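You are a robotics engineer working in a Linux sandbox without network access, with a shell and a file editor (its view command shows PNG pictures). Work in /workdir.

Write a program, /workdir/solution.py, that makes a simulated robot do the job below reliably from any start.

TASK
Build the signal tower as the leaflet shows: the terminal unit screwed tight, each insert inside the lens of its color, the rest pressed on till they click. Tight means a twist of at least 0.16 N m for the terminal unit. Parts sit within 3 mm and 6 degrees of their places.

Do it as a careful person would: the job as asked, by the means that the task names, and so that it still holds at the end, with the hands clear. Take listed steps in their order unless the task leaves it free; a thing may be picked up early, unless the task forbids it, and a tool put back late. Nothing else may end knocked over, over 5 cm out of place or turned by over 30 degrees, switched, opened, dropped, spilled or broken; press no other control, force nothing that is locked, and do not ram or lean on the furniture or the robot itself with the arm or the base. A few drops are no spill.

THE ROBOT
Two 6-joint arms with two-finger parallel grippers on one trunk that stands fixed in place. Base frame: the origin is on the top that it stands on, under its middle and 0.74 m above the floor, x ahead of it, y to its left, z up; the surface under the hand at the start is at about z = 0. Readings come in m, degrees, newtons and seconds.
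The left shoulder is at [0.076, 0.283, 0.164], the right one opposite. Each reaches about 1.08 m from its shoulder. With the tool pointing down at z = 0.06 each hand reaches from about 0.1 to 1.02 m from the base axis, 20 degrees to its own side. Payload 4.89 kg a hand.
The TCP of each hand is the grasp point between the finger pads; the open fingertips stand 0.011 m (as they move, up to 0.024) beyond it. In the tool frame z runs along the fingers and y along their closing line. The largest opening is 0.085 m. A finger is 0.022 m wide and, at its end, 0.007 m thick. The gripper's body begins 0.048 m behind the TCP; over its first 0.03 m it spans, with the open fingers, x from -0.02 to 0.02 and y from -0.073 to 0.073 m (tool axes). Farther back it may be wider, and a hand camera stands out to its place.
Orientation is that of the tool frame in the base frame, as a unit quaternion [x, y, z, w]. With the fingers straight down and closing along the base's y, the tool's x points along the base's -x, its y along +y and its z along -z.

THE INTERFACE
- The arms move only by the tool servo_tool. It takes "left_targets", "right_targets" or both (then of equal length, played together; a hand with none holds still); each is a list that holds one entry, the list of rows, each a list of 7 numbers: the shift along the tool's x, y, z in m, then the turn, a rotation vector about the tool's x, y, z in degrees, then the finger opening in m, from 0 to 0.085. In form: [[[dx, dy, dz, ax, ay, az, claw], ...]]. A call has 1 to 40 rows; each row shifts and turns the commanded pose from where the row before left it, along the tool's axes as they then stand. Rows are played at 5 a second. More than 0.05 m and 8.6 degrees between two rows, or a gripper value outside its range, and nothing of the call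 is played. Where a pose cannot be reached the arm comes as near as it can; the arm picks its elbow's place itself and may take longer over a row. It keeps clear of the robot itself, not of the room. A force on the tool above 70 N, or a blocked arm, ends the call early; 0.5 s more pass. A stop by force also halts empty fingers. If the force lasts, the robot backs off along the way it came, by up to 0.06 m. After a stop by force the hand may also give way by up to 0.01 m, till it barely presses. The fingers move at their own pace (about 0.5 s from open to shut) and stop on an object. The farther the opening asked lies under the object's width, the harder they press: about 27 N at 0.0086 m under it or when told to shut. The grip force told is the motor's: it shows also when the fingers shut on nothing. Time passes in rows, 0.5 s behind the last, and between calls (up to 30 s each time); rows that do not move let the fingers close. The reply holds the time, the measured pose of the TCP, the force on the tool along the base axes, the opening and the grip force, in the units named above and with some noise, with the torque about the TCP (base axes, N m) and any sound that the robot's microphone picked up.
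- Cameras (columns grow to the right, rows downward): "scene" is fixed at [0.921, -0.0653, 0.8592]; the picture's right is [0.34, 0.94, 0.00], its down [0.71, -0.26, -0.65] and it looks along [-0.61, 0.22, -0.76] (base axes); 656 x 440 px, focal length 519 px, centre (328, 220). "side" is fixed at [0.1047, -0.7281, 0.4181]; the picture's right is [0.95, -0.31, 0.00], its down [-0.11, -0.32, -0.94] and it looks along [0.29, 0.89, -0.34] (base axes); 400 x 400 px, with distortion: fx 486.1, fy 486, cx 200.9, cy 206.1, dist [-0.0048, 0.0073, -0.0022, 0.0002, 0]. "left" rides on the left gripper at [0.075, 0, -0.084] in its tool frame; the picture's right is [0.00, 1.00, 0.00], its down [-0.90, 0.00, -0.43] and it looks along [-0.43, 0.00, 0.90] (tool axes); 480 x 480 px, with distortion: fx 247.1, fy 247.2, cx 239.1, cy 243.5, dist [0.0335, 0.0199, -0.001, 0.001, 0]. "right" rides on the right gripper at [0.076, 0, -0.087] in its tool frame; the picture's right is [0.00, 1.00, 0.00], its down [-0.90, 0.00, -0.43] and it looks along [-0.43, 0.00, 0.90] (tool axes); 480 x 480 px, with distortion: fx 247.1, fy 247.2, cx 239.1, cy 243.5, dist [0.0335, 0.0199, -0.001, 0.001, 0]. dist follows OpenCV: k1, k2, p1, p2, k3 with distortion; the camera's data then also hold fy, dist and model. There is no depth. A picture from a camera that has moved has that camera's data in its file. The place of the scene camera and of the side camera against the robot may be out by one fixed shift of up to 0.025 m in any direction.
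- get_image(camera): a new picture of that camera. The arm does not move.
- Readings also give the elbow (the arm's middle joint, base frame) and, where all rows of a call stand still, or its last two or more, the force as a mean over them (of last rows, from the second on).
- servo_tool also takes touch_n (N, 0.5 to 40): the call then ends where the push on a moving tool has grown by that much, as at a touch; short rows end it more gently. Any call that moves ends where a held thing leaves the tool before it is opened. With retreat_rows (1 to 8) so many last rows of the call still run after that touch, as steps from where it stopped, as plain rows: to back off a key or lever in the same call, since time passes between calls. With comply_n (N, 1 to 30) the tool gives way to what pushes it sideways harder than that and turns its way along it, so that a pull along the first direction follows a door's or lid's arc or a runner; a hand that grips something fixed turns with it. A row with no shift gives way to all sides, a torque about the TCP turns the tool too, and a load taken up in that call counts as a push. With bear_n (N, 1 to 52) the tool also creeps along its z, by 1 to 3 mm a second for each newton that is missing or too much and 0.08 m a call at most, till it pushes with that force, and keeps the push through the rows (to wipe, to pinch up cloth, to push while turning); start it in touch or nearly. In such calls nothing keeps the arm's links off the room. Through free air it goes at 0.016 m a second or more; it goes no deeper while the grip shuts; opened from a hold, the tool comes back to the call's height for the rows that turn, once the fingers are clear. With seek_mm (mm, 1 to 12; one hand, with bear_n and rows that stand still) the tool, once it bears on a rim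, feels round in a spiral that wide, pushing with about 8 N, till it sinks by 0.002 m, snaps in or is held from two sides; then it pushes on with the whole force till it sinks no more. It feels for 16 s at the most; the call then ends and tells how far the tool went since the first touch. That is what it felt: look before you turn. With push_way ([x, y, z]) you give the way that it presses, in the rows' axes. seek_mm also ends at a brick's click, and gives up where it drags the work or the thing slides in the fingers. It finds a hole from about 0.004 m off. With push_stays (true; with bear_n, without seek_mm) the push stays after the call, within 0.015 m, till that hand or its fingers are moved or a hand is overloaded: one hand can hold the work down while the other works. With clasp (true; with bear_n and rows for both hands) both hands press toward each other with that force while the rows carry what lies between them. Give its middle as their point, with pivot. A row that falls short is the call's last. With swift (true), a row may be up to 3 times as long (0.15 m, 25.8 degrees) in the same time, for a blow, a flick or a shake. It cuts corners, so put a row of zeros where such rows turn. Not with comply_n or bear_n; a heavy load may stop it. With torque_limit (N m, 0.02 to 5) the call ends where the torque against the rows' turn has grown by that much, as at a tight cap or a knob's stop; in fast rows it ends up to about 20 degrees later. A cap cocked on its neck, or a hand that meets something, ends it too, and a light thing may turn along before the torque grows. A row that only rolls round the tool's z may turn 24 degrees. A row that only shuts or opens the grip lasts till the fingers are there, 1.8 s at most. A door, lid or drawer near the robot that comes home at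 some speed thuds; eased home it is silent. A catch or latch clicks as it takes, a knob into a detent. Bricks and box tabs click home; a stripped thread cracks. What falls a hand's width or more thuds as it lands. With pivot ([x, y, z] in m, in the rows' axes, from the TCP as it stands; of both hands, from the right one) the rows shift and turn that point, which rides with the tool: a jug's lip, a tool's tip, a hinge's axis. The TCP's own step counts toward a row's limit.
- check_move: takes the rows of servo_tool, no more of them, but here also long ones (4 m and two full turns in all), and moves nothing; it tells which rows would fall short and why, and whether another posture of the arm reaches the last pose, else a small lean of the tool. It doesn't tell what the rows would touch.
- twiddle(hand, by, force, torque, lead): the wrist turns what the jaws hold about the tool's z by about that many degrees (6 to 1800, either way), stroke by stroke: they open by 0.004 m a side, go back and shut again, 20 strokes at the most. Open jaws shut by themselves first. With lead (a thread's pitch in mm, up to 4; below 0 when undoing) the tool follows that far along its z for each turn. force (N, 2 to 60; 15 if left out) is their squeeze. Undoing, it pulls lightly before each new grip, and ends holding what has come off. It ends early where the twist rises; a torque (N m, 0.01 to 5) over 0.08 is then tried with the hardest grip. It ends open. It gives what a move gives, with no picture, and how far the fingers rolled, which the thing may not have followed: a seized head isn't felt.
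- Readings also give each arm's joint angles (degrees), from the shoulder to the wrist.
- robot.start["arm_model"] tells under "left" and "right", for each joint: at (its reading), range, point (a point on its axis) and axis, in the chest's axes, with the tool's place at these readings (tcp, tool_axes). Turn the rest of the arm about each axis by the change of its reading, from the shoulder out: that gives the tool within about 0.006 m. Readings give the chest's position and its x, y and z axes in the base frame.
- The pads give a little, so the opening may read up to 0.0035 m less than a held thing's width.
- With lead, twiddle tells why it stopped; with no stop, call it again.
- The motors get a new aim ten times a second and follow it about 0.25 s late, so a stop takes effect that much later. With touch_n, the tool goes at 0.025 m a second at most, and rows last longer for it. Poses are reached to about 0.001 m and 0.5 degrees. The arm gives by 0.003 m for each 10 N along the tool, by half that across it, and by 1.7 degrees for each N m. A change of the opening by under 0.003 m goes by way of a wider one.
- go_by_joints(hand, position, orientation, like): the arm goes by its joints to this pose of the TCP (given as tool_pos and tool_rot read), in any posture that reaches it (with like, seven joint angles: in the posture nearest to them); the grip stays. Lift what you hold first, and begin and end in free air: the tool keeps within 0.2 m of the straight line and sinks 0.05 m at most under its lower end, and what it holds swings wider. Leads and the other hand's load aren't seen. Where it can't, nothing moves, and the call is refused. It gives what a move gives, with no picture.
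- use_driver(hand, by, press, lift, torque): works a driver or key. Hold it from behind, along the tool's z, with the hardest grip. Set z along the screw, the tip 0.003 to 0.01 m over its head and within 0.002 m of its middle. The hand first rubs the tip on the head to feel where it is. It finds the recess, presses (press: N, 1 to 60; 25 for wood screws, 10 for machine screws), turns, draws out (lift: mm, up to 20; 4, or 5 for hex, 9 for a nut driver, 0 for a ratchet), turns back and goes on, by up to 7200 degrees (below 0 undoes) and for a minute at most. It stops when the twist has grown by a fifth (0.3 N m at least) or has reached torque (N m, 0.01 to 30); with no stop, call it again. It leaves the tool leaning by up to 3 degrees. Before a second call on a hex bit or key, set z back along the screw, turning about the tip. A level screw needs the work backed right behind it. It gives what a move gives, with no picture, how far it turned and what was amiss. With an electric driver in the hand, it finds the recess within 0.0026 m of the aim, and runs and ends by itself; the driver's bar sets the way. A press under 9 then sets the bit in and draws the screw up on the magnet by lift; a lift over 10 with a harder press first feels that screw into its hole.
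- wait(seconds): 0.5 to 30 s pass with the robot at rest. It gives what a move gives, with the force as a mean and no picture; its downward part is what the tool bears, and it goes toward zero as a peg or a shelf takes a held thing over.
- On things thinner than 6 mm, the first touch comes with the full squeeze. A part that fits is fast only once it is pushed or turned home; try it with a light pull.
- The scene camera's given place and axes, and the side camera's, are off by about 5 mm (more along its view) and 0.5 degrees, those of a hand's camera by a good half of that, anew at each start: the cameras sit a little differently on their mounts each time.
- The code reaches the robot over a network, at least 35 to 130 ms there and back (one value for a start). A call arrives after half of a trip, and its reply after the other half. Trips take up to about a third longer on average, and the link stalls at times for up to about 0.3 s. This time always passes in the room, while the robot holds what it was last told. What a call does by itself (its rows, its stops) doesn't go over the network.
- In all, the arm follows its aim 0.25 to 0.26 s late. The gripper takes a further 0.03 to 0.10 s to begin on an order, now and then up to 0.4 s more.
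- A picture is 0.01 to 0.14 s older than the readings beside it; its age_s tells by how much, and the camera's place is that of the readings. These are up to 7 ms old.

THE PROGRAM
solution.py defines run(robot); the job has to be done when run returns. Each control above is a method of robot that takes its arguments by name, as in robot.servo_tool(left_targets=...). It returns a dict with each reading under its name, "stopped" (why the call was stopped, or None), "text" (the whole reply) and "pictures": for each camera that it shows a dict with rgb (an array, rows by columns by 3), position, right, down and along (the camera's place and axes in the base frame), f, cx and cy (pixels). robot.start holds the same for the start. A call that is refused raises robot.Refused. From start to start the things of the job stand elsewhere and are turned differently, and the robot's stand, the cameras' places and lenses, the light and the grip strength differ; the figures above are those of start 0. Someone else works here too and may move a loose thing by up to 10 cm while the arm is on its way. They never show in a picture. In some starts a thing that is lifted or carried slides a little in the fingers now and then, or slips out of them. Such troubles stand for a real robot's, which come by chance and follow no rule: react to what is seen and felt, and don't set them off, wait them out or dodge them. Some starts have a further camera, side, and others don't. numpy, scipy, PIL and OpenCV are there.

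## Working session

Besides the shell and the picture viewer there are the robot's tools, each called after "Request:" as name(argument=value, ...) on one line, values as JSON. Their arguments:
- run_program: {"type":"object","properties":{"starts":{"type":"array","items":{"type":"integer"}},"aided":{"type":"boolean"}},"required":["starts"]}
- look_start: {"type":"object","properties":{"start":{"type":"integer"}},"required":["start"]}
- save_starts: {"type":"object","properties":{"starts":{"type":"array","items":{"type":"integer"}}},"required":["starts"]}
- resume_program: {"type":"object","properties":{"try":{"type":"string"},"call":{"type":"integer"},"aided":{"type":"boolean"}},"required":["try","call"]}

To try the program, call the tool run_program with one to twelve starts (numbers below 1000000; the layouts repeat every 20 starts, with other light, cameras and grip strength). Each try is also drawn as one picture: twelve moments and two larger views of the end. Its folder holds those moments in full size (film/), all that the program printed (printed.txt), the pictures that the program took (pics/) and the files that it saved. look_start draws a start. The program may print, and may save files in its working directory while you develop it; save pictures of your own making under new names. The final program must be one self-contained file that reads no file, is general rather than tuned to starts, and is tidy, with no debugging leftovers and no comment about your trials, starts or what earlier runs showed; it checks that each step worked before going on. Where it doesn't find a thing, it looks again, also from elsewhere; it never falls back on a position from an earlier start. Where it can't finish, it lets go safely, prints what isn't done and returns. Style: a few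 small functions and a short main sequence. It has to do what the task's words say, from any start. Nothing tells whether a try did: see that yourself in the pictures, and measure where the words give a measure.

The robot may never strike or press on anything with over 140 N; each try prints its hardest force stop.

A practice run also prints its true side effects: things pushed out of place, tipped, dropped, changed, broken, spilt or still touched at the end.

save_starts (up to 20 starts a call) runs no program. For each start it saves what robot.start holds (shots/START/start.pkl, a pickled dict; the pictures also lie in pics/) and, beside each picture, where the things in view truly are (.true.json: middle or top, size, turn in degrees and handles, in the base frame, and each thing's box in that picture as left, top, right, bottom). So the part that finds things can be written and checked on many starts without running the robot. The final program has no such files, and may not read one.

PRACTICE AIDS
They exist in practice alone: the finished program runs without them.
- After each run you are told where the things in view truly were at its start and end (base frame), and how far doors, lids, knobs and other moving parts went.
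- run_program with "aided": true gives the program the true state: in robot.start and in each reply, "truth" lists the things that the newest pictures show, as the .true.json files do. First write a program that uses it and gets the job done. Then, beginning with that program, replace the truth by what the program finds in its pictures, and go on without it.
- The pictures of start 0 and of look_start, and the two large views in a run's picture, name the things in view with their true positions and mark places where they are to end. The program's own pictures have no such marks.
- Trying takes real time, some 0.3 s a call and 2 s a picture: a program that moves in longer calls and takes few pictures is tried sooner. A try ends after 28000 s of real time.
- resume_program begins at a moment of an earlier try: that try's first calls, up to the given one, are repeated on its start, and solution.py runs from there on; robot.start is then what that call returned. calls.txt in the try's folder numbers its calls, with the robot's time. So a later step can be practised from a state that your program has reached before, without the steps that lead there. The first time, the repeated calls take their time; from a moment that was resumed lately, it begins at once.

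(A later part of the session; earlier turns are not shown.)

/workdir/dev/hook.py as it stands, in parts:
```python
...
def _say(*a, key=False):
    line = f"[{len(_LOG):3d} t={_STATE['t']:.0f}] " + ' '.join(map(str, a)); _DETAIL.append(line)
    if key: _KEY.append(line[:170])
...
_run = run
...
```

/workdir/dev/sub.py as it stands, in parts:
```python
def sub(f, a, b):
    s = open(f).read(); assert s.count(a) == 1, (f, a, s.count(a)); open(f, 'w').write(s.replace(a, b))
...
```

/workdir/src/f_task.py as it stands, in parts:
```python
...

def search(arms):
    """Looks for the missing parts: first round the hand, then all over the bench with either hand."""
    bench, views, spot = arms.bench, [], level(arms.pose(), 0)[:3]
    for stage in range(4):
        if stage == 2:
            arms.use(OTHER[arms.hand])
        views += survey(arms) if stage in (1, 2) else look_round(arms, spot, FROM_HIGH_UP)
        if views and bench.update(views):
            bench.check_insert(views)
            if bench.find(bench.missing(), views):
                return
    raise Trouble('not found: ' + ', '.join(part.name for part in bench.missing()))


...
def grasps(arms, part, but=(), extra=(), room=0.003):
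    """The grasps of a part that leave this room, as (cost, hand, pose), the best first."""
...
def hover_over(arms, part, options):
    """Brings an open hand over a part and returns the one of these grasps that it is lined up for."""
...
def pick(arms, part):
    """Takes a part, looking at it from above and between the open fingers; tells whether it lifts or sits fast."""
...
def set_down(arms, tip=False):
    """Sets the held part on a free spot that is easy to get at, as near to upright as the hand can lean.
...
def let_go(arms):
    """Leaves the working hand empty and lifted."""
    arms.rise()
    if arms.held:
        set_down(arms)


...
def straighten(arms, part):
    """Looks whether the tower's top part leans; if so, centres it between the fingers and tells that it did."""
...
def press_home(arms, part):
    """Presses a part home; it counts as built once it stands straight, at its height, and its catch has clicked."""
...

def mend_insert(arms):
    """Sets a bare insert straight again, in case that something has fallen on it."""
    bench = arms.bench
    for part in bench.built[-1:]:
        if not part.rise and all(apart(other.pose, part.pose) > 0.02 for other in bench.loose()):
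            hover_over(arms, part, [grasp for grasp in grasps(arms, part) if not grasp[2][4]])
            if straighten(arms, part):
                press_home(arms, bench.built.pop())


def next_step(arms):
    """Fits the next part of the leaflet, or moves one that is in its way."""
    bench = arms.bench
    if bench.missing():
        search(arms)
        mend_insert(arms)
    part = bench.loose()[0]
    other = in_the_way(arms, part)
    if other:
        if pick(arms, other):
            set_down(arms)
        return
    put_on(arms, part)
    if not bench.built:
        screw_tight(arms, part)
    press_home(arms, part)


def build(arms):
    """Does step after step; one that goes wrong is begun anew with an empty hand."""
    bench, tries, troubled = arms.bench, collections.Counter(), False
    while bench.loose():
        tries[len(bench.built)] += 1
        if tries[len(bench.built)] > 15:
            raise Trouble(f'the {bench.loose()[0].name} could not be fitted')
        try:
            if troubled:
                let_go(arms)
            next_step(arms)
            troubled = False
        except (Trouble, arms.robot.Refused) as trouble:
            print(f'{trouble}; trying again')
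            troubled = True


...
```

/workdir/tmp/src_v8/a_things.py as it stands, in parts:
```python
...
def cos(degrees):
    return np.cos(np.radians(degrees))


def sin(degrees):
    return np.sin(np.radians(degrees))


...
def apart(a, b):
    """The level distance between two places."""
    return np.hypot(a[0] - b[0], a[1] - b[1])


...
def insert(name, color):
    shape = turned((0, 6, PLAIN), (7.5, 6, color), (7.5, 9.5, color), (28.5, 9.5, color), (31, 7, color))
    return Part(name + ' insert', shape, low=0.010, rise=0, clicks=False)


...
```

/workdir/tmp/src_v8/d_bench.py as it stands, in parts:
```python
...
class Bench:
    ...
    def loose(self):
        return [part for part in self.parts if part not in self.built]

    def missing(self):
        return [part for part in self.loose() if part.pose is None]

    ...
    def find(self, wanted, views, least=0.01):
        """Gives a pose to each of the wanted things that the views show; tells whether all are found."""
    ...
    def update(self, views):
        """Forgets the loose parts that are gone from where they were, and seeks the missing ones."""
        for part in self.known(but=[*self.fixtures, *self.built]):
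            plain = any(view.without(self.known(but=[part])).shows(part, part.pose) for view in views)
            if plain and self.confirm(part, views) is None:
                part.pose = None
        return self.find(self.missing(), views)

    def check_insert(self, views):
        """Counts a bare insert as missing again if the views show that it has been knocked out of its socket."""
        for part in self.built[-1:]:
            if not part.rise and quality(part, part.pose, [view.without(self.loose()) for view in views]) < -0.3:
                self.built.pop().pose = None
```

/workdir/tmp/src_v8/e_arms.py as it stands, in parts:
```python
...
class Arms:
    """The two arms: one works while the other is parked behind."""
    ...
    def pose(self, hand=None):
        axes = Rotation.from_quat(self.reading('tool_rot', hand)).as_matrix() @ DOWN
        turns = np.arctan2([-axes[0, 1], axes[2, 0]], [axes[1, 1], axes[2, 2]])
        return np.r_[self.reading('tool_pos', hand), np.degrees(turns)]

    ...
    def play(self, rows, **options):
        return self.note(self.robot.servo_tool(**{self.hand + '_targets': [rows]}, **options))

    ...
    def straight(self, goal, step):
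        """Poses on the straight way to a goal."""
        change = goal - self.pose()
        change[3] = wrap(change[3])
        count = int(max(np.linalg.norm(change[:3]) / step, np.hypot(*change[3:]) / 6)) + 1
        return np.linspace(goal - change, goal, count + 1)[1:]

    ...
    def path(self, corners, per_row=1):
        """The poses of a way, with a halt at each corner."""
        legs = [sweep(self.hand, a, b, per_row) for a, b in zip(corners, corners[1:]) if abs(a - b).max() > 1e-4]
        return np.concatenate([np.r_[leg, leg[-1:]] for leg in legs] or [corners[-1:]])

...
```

```bash
cd /workdir; for s in 4 6 11 17; do echo $s $(grep STACK runs/040_start$s/detail.txt | grep -v lens | sed 's/.*STACK \(.\).* \(.\)[a-z]* seen \(\[[^]]*\]\) q \([-0-9.]*\).*/\1\2\3\4/' | tr -s ' '); done
```

```text
4 tu[-0. 0.1]0.78 gi[-0.3 0.1]0.94 gi[-0.4 0.2]0.93 gi[-0.3 0.4]0.93 gi[-0.1 0. ]0.94 gi[-7.5 -1.6]0.79 gi[0.3 0.1]0.93 ai[0.3 0.2]0.94 ai[-0.2 0.5]0.96 ai[ 0.3 -0.4]0.97 ai[0.1 0.5]0.97 ai[0.6 0.4]0.97 ri[0.9 0.6]0.82 ri[0.7 0.6]0.83 ri[0.1 1. ]0.84 ri[-0.2 -0.2]0.85 ri[-1.5 2.2]0.83 ri[ 0.2 -0.5]0.84
6 tu[-0. 0.4]0.81 gi[-0.2 0.1]0.93 gi[ 0.2 -0.4]0.94 gi[ 0.1 -0.1]0.94 gi[-1.7 7.1]0.90 gi[ 0.1 -1. ]0.89 gi[-0.5 -0.1]0.94 ai[ 0.2 -0.2]0.96 ai[-5.7 5. ]0.90 ai[-0.4 0.4]0.95 ai[ 0.2 -0.1]0.97 ai[-0.1 -0.3]0.96 ai[ 0.2 -0. ]0.97 ri[0.8 0.8]0.83 ri[0.6 0.5]0.83 ri[1.3 0. ]0.83 ri[ 1.3 -0.1]0.84 ri[ 0.8 -0.7]0.85
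11 tu[-0.2 0.3]0.81 gi[0.3 1. ]0.93 gi[-7. 5.2]0.86 gi[0.5 0.2]0.93 gi[-0.4 -0.1]0.95 gi[0.2 0. ]0.93 gi[0.5 0.9]0.94 ai[ 0.5 -0. ]0.96 ai[-0.3 0.4]0.97 ai[ 1.4 -6.8]0.87 ai[0.1 0.2]0.95 ai[0.6 0.4]0.97 ai[0.1 0.4]0.97 ri[-0.3 -0.4]0.86 ri[ 1.4 -1.8]0.83 ri[ 0.9 -1.3]0.83 ri[0.4 0.7]0.81 ri[ 6.4 -4.6]0.76 ri[0.1 0.5]0.85 ri[0.4 1.5]0.81 ri[ 0.3 -0.7]0.81 ri[0.6 1. ]0.82
17 tu[-0.1 -0.1]0.79 gi[0.1 0.1]0.92 gi[0.6 0.9]0.92 gi[1.4 0.5]0.93 gi[0.4 0.7]0.93 gi[ 0.6 -0.5]0.92 ai[-0.2 0.3]0.95 ai[ 0.5 -0.3]0.97 ai[-0.2 -0.6]0.97 ai[-0. -0.4]0.96 ai[-3.1 6.6]0.95 ai[ 0.5 -0.2]0.95 ri[ 0.8 -0.9]0.83 ri[0.4 0.1]0.84 ri[-0.3 0.1]0.82 ri[0.1 1.1]0.84 ri[ 0.1 -0.3]0.81
```

```bash
cd /workdir; cat > tmp/e7.py <<'EOF'
import sys; sys.path.insert(0,'dev')
from sub import *
s=open(F).read()
a=s.index('def mend_insert'); b=s.index('def next_step')
s=s[:a]+'''def mend_insert(arms):
    """Uncovers the insert that waits for its lens and seats it anew, since a mishap may have knocked it."""
    bench, part = arms.bench, arms.bench.built[-1]
    if bench.missing():
        search(arms)
    nearest = min(bench.loose(), key=lambda other: apart(other.pose, part.pose))
    if apart(nearest.pose, part.pose) < 0.02:
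        if not pick(arms, nearest):
            return
        set_down(arms)
    hover_over(arms, part, grasps(arms, part))
    straighten(arms, part)
    press_home(arms, bench.built.pop())


'''+s[b:]
open(F,'w').write(s)
sub(F, '''        search(arms)
        mend_insert(arms)
''', '''        search(arms)
''')
sub(F, '''            if troubled:
                let_go(arms)
''', '''            if troubled:
                let_go(arms)
                if 'lens' in bench.loose()[0].name:
                    mend_insert(arms)
''')
sub(F, '''        if views and bench.update(views):
            bench.check_insert(views)
            if bench.find(bench.missing(), views):
                return
''', '''        if views and bench.update(views):
            return
''')
s=open(D).read(); a=s.index('\n    def check_insert'); open(D,'w').write(s[:a]+'\n\n')
EOF
python3 tmp/e7.py; tail -12 src/d_bench.py | cat -A | cut -c1-80 | tail -6; head -3 src/e_arms.py
cat > dev/exp15.py <<'EOF'
_RNG = np.random.default_rng(int(_time.time()*1000) % 100000)
_follow = Arms.follow; _DROPS = collections.Counter()
def _follow2(s, poses):
    if s.held and 'lens' in s.held.name and s.held is s.bench.loose()[0] and _DROPS[s.held.name] < 2 and apart(poses[-1], s.bench.plate.pose) < 0.03 and apart(s.pose(), s.bench.plate.pose) < 0.03 and poses[-1][2] < s.pose()[2] - 0.01:
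        _DROPS[s.held.name] += 1
        a, r = _RNG.uniform(0, 360), _RNG.uniform(0, 0.02)
        p = poses[-1] + [r * cos(a), r * sin(a), _RNG.uniform(0, 0.02), 0, 0]
        rows = s.rows(s.straight(p, 0.02)); rows += [[0]*6 + [0.0]] * 2 + [[0]*6 + [0.075]] * 3 + [[0, 0, -0.03, 0, 0, 0, 0.075], [0]*7]
        _say('DROP', s.held.name, round(r * 1000), key=True)
        s.play(rows); s.play([[0]*7])
    _follow(s, poses)
Arms.follow = _follow2
_mend = mend_insert
def mend_insert(arms):
    part = arms.bench.built[-1]
    def ins():
        seat = arms.bench.seat(part)
        t = min([t for t in _STATE['truth'] if t['name'] == 'led insert'], key=lambda t: np.linalg.norm(t['centre'] - seat[:3]))
        return np.round((t['centre'] - seat[:3]) * 1000).astype(int).tolist(), t['tilt']
    b = ins()
    try: _mend(arms)
    finally: _say('MEND', b, ins(), key=True)
def _experiment(robot):
    _run(robot)
    _KEY[:] = [k[k.index(']') + 2:].replace('; trying again', '') for k in _KEY if not any(w in k for w in ('SEARCH', 'STACK', 'heard', 'slipped'))]
    _KEY[:] = ['; '.join(_KEY)]
EOF
dev/build.sh dev/exp15.py
```

```text
            plain = any(view.without(self.known(but=[part])).shows(part, part.po
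            if plain and self.confirm(part, views) is None:$
                part.pose = None$
        return self.find(self.missing(), views)$
$
$
# ---------------------------------------------------------------- moving

OPEN, HOVER = 0.085, 0.075
1310 solution.py
```

Request:
run_program(starts=[4,6,11,17,13,19], aided=true)

```text
start 4: the program ran to its end; ended at 1516 s after 737 calls; force stops 0; side effects: none; picture: runs/041_start4/film.png
truly, at the start (base frame, m): led insert middle [0.236, 0.052, 0.016], turned -176.0 degrees; led insert middle [0.431, 0.243, 0.016], turned 96.0 degrees; led insert middle [0.253, 0.226, 0.016], turned 95.0 degrees; terminal unit middle [0.35, 0.072, 0.022], turned -14.0 degrees; lens module middle [0.3, -0.3, 0.026], turned -170.0 degrees; lens module middle [0.187, -0.099, 0.026], turned 38.0 degrees; lens module middle [0.366, -0.185, 0.026], turned 2.0 degrees; buzzer middle [0.15, 0.144, 0.019], turned -89.0 degrees; top cap middle [0.466, -0.225, 0.01], turned 113.0 degrees; leaflet middle [0.584, 0.199, 0.133], turned -86.0 degrees; lamp stand middle [0.38, 0.24, 0.006], turned -90.0 degrees
truly, at the end (base frame, m): led insert middle [0.391, 0.062, 0.029], turned -154.0 degrees; led insert middle [0.431, 0.243, 0.016], turned 96.0 degrees; led insert middle [0.253, 0.226, 0.016], turned 95.0 degrees; terminal unit middle [0.31, -0.05, 0.052], turned -57.0 degrees; lens module middle [0.383, 0.064, 0.026], turned 53.0 degrees; lens module middle [0.187, -0.099, 0.026], turned 38.0 degrees; lens module middle [0.366, -0.185, 0.026], turned 2.0 degrees; buzzer middle [0.15, 0.144, 0.019], turned -89.0 degrees; top cap middle [0.466, -0.225, 0.01], turned 113.0 degrees
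DROP green lens 10; MEND ([81, 112, -53], 180) ([81, 112, -53], 180); >>> the green insert is not home; >>> not found: green insert; >>> not found: green insert; >>> not found: green insert; >>> not found: green insert; >>> not found: green insert; >>> not found: green insert; >>> not found: green insert; >>> not found: green insert; >>> not found: green insert; >>> not found: green insert; >>> not found: green insert; >>> not found: green insert; >>> not found: green insert; >>> not found: green insert; >>> Stopped: the green insert could not be fitted. Not fitted: green insert, green lens, amber insert, amber lens, red insert, red lens, buzzer, top cap.
[737 t=1516] cpu 389.5

start 6: the program ran to its end; ended at 1642 s after 837 calls; force stops 0; side effects: none; picture: runs/041_start6/film.png
truly, at the start (base frame, m): led insert middle [0.088, 0.197, 0.016], turned 100.0 degrees; led insert middle [0.195, 0.13, 0.016], turned -62.0 degrees; led insert middle [0.366, 0.07, 0.016], turned -111.0 degrees; terminal unit middle [0.269, -0.051, 0.022], turned -93.0 degrees; lens module middle [0.168, -0.016, 0.026], turned 72.0 degrees; lens module middle [0.347, -0.2, 0.026], turned 43.0 degrees; lens module middle [0.427, -0.033, 0.026], turned 166.0 degrees; buzzer middle [0.253, 0.263, 0.019], turned 109.0 degrees; top cap middle [0.167, -0.111, 0.01], turned 71.0 degrees; leaflet middle [0.571, 0.334, 0.133], turned -74.0 degrees; lamp stand middle [0.33, 0.34, 0.006], turned -90.0 degrees
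truly, at the end (base frame, m): led insert middle [0.312, -0.08, 0.022], turned 26.0 degrees; led insert middle [0.195, 0.13, 0.016], turned -62.0 degrees; led insert middle [0.366, 0.07, 0.016], turned -111.0 degrees; terminal unit middle [0.26, 0.05, 0.052], turned -46.0 degrees; lens module middle [0.307, -0.084, 0.026], turned -25.0 degrees; lens module middle [0.347, -0.2, 0.026], turned 43.0 degrees; lens module middle [0.427, -0.033, 0.026], turned 166.0 degrees; buzzer middle [0.253, 0.263, 0.019], turned 109.0 degrees; top cap middle [0.167, -0.111, 0.01], turned 71.0 degrees
DROP green lens 15; SETDOWN green lens right; MEND ([0, 0, 1], 0) ([0, 0, 1], 0); DROP green lens 5; MEND ([-65, 80, -66], 0) ([-65, 80, -66], 0); >>> the green insert is not home; >>> not found: green insert; >>> not found: green insert; >>> not found: green insert; >>> not found: green insert; >>> not found: green insert; >>> not found: green insert; >>> not found: green insert; >>> not found: green insert; >>> not found: green insert; >>> not found: green insert; >>> not found: green insert; >>> not found: green insert; >>> not found: green insert; >>> not found: green insert; >>> Stopped: the green insert could not be fitted. Not fitted: green insert, green lens, amber insert, amber lens, red insert, red lens, buzzer, top cap.
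[837 t=1642] cpu 457.6

start 11: the program ran to its end; ended at 1545 s after 766 calls; force stops 0; side effects: none; picture: runs/041_start11/film.png
truly, at the start (base frame, m): led insert middle [0.382, -0.04, 0.016], turned -87.0 degrees; led insert middle [0.403, 0.213, 0.016], turned -25.0 degrees; led insert middle [0.366, 0.045, 0.016], turned -165.0 degrees; terminal unit middle [0.307, 0.112, 0.022], turned 178.0 degrees; lens module middle [0.334, -0.11, 0.026], turned -150.0 degrees; lens module middle [0.264, -0.436, 0.026], turned 179.0 degrees; lens module middle [0.262, -0.304, 0.026], turned -73.0 degrees; buzzer middle [0.235, 0.317, 0.019], turned -145.0 degrees; top cap middle [0.531, -0.199, 0.01], turned 114.0 degrees; leaflet middle [0.595, 0.191, 0.133], turned -92.0 degrees; lamp stand middle [0.33, 0.29, 0.006], turned -90.0 degrees
truly, at the end (base frame, m): led insert middle [0.39, 0.131, 0.014], turned 103.0 degrees; led insert middle [0.403, 0.213, 0.016], turned -25.0 degrees; led insert middle [0.366, 0.045, 0.016], turned -165.0 degrees; terminal unit middle [0.26, 0.0, 0.052], turned 167.0 degrees; lens module middle [0.384, 0.128, 0.027], turned 117.0 degrees; lens module middle [0.264, -0.436, 0.026], turned 179.0 degrees; lens module middle [0.262, -0.304, 0.026], turned -73.0 degrees; buzzer middle [0.235, 0.317, 0.019], turned -145.0 degrees; top cap middle [0.531, -0.199, 0.01], turned 114.0 degrees
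>>> the terminal unit is not as it was; DROP green lens 11; MEND ([106, 45, -66], 0) ([106, 45, -66], 0); >>> the green insert is not home; >>> not found: green insert; >>> not found: green insert; >>> not found: green insert; >>> not found: green insert; >>> not found: green insert; >>> not found: green insert; >>> not found: green insert; >>> not found: green insert; >>> not found: green insert; >>> not found: green insert; >>> not found: green insert; >>> not found: green insert; >>> not found: green insert; >>> not found: green insert; >>> Stopped: the green insert could not be fitted. Not fitted: green insert, green lens, amber insert, amber lens, red insert, red lens, buzzer, top cap.
[766 t=1545] cpu 418.6

start 17: the program ran to its end; ended at 1588 s after 933 calls; force stops 0; side effects: none; picture: runs/041_start17/film.png
truly, at the start (base frame, m): led insert middle [0.317, 0.262, 0.016], turned 77.0 degrees; led insert middle [0.228, 0.255, 0.016], turned -42.0 degrees; led insert middle [0.476, 0.147, 0.016], turned -68.0 degrees; terminal unit middle [0.473, 0.292, 0.022], turned -175.0 degrees; lens module middle [0.267, -0.166, 0.026], turned -28.0 degrees; lens module middle [0.441, -0.081, 0.026], turned 68.0 degrees; lens module middle [0.156, -0.008, 0.026], turned -93.0 degrees; buzzer middle [0.408, 0.041, 0.019], turned 58.0 degrees; top cap middle [0.509, -0.213, 0.01], turned -81.0 degrees; leaflet middle [0.652, 0.291, 0.133], turned -94.0 degrees; lamp stand middle [0.38, 0.34, 0.006], turned -90.0 degrees
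truly, at the end (base frame, m): led insert middle [0.31, 0.05, 0.082], turned 144.0 degrees; led insert middle [0.31, 0.05, 0.126], turned -102.0 degrees; led insert middle [0.31, 0.049, 0.17], turned 11.0 degrees; terminal unit middle [0.31, 0.05, 0.052], turned -171.0 degrees; lens module middle [0.31, 0.05, 0.092], turned 78.0 degrees; lens module middle [0.31, 0.05, 0.136], turned -79.0 degrees; lens module middle [0.31, 0.05, 0.18], turned 121.0 degrees; buzzer middle [0.31, 0.05, 0.217], turned 58.0 degrees; top cap middle [0.31, 0.05, 0.238], turned -81.0 degrees; lamp stand middle [0.38, 0.34, 0.006], turned -90.0 degrees; leaflet middle [0.652, 0.291, 0.133], turned -94.0 degrees
DROP green lens 6; MEND ([166, 97, -66], 0) ([166, 97, -66], 0); >>> the green insert is not home; SETDOWN green lens right; DROP green lens 3; SETDOWN green lens left; MEND ([0, 0, 1], 0) ([0, 0, 1], 0); DROP amber lens 12; MEND ([0, 0, -44], 0) ([0, 0, -44], 0); >>> the amber insert is not home; SETDOWN amber insert right; SETDOWN amber lens right; >>> the amber lens is not as it was; MEND ([0, 0, 1], 0) ([0, 0, 1], 0); DROP amber lens 10; MEND ([0, 0, -44], 0) ([0, 0, -44], 0); >>> the amber insert is not home; >>> the red insert is not between the fingers; >>> the red insert is not between the fingers; SETDOWN red insert right; >>> the red insert is not as it was; DROP red lens 0; SETDOWN red lens right; MEND ([0, 0, 1], 0) ([0, 0, 1], 0); DROP red lens 8; MEND ([0, 0, -43], 0) ([0, 0, -43], 0); >>> the red insert is not home; >>> the red insert is not between the fingers; SETDOWN red insert left; >>> the red insert is not as it was; SETDOWN red lens left; >>> The signal tower is built.
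[933 t=1588] cpu 183.0

start 13: the program ran to its end; ended at 1498 s after 783 calls; force stops 0; side effects: none; picture: runs/041_start13/film.png
truly, at the start (base frame, m): led insert middle [0.274, 0.158, 0.016], turned 100.0 degrees; led insert middle [0.313, 0.178, 0.016], turned 68.0 degrees; led insert middle [0.294, 0.31, 0.016], turned -124.0 degrees; terminal unit middle [0.142, 0.14, 0.022], turned -137.0 degrees; lens module middle [0.035, -0.155, 0.026], turned 135.0 degrees; lens module middle [0.027, -0.247, 0.026], turned 84.0 degrees; lens module middle [0.248, 0.045, 0.026], turned 152.0 degrees; buzzer middle [0.099, 0.248, 0.019], turned -49.0 degrees; top cap middle [0.241, -0.209, 0.01], turned -127.0 degrees; leaflet middle [0.484, 0.281, 0.133], turned -93.0 degrees; lamp stand middle [0.23, 0.29, 0.006], turned -90.0 degrees
truly, at the end (base frame, m): led insert middle [0.161, 0.139, 0.029], turned -108.0 degrees; led insert middle [0.313, 0.178, 0.016], turned 68.0 degrees; led insert middle [0.294, 0.31, 0.016], turned -124.0 degrees; terminal unit middle [0.16, 0.0, 0.052], turned -121.0 degrees; lens module middle [0.158, 0.138, 0.026], turned -140.0 degrees; lens module middle [0.027, -0.247, 0.026], turned 84.0 degrees; lens module middle [0.248, 0.045, 0.026], turned 152.0 degrees; buzzer middle [0.099, 0.248, 0.019], turned -49.0 degrees; top cap middle [0.241, -0.209, 0.01], turned -127.0 degrees
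DROP green lens 15; SETDOWN green lens right; MEND ([0, 0, 1], 0) ([0, 0, 1], 0); DROP green lens 3; MEND ([1, 139, -53], 180) ([1, 139, -53], 180); >>> the green insert is not home; >>> not found: green insert; >>> not found: green insert; >>> not found: green insert; >>> not found: green insert; >>> not found: green insert; >>> not found: green insert; >>> not found: green insert; >>> not found: green insert; >>> not found: green insert; >>> not found: green insert; >>> not found: green insert; >>> not found: green insert; >>> not found: green insert; >>> not found: green insert; >>> Stopped: the green insert could not be fitted. Not fitted: green insert, green lens, amber insert, amber lens, red insert, red lens, buzzer, top cap.
[783 t=1498] cpu 386.7

start 19: the program ran to its end; ended at 1606 s after 792 calls; force stops 0; side effects: none; picture: runs/041_start19/film.png
truly, at the start (base frame, m): led insert middle [0.409, 0.064, 0.016], turned 73.0 degrees; led insert middle [0.256, 0.302, 0.016], turned 131.0 degrees; led insert middle [0.467, 0.252, 0.016], turned 23.0 degrees; terminal unit middle [0.385, -0.055, 0.022], turned 161.0 degrees; lens module middle [0.294, -0.091, 0.026], turned -40.0 degrees; lens module middle [0.332, 0.169, 0.026], turned 156.0 degrees; lens module middle [0.15, -0.31, 0.026], turned 119.0 degrees; buzzer middle [0.174, 0.219, 0.019], turned 20.0 degrees; top cap middle [0.37, -0.223, 0.01], turned 87.0 degrees; leaflet middle [0.67, 0.189, 0.133], turned -94.0 degrees; lamp stand middle [0.38, 0.34, 0.006], turned -90.0 degrees
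truly, at the end (base frame, m): led insert middle [0.316, -0.123, 0.029], turned 3.0 degrees; led insert middle [0.256, 0.302, 0.016], turned 131.0 degrees; led insert middle [0.467, 0.252, 0.016], turned 23.0 degrees; terminal unit middle [0.31, 0.05, 0.052], turned -133.0 degrees; lens module middle [0.32, -0.115, 0.026], turned 12.0 degrees; lens module middle [0.332, 0.169, 0.026], turned 156.0 degrees; lens module middle [0.15, -0.31, 0.026], turned 119.0 degrees; buzzer middle [0.174, 0.219, 0.019], turned 20.0 degrees; top cap middle [0.37, -0.223, 0.01], turned 87.0 degrees
>>> the terminal unit is not between the fingers; >>> the terminal unit is not as it was; DROP green lens 5; MEND ([-77, -32, -72], 90) ([-77, -32, -72], 90); >>> the green insert is not home; DROP green lens 7; MEND ([6, -173, -53], 180) ([6, -173, -53], 180); >>> the green insert is not home; >>> not found: green insert; >>> not found: green insert; >>> not found: green insert; >>> not found: green insert; >>> not found: green insert; >>> not found: green insert; >>> not found: green insert; >>> not found: green insert; >>> not found: green insert; >>> not found: green insert; >>> not found: green insert; >>> not found: green insert; >>> not found: green insert; >>> Stopped: the green insert could not be fitted. Not fitted: green insert, green lens, amber insert, amber lens, red insert, red lens, buzzer, top cap.
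[792 t=1606] cpu 434.7
```

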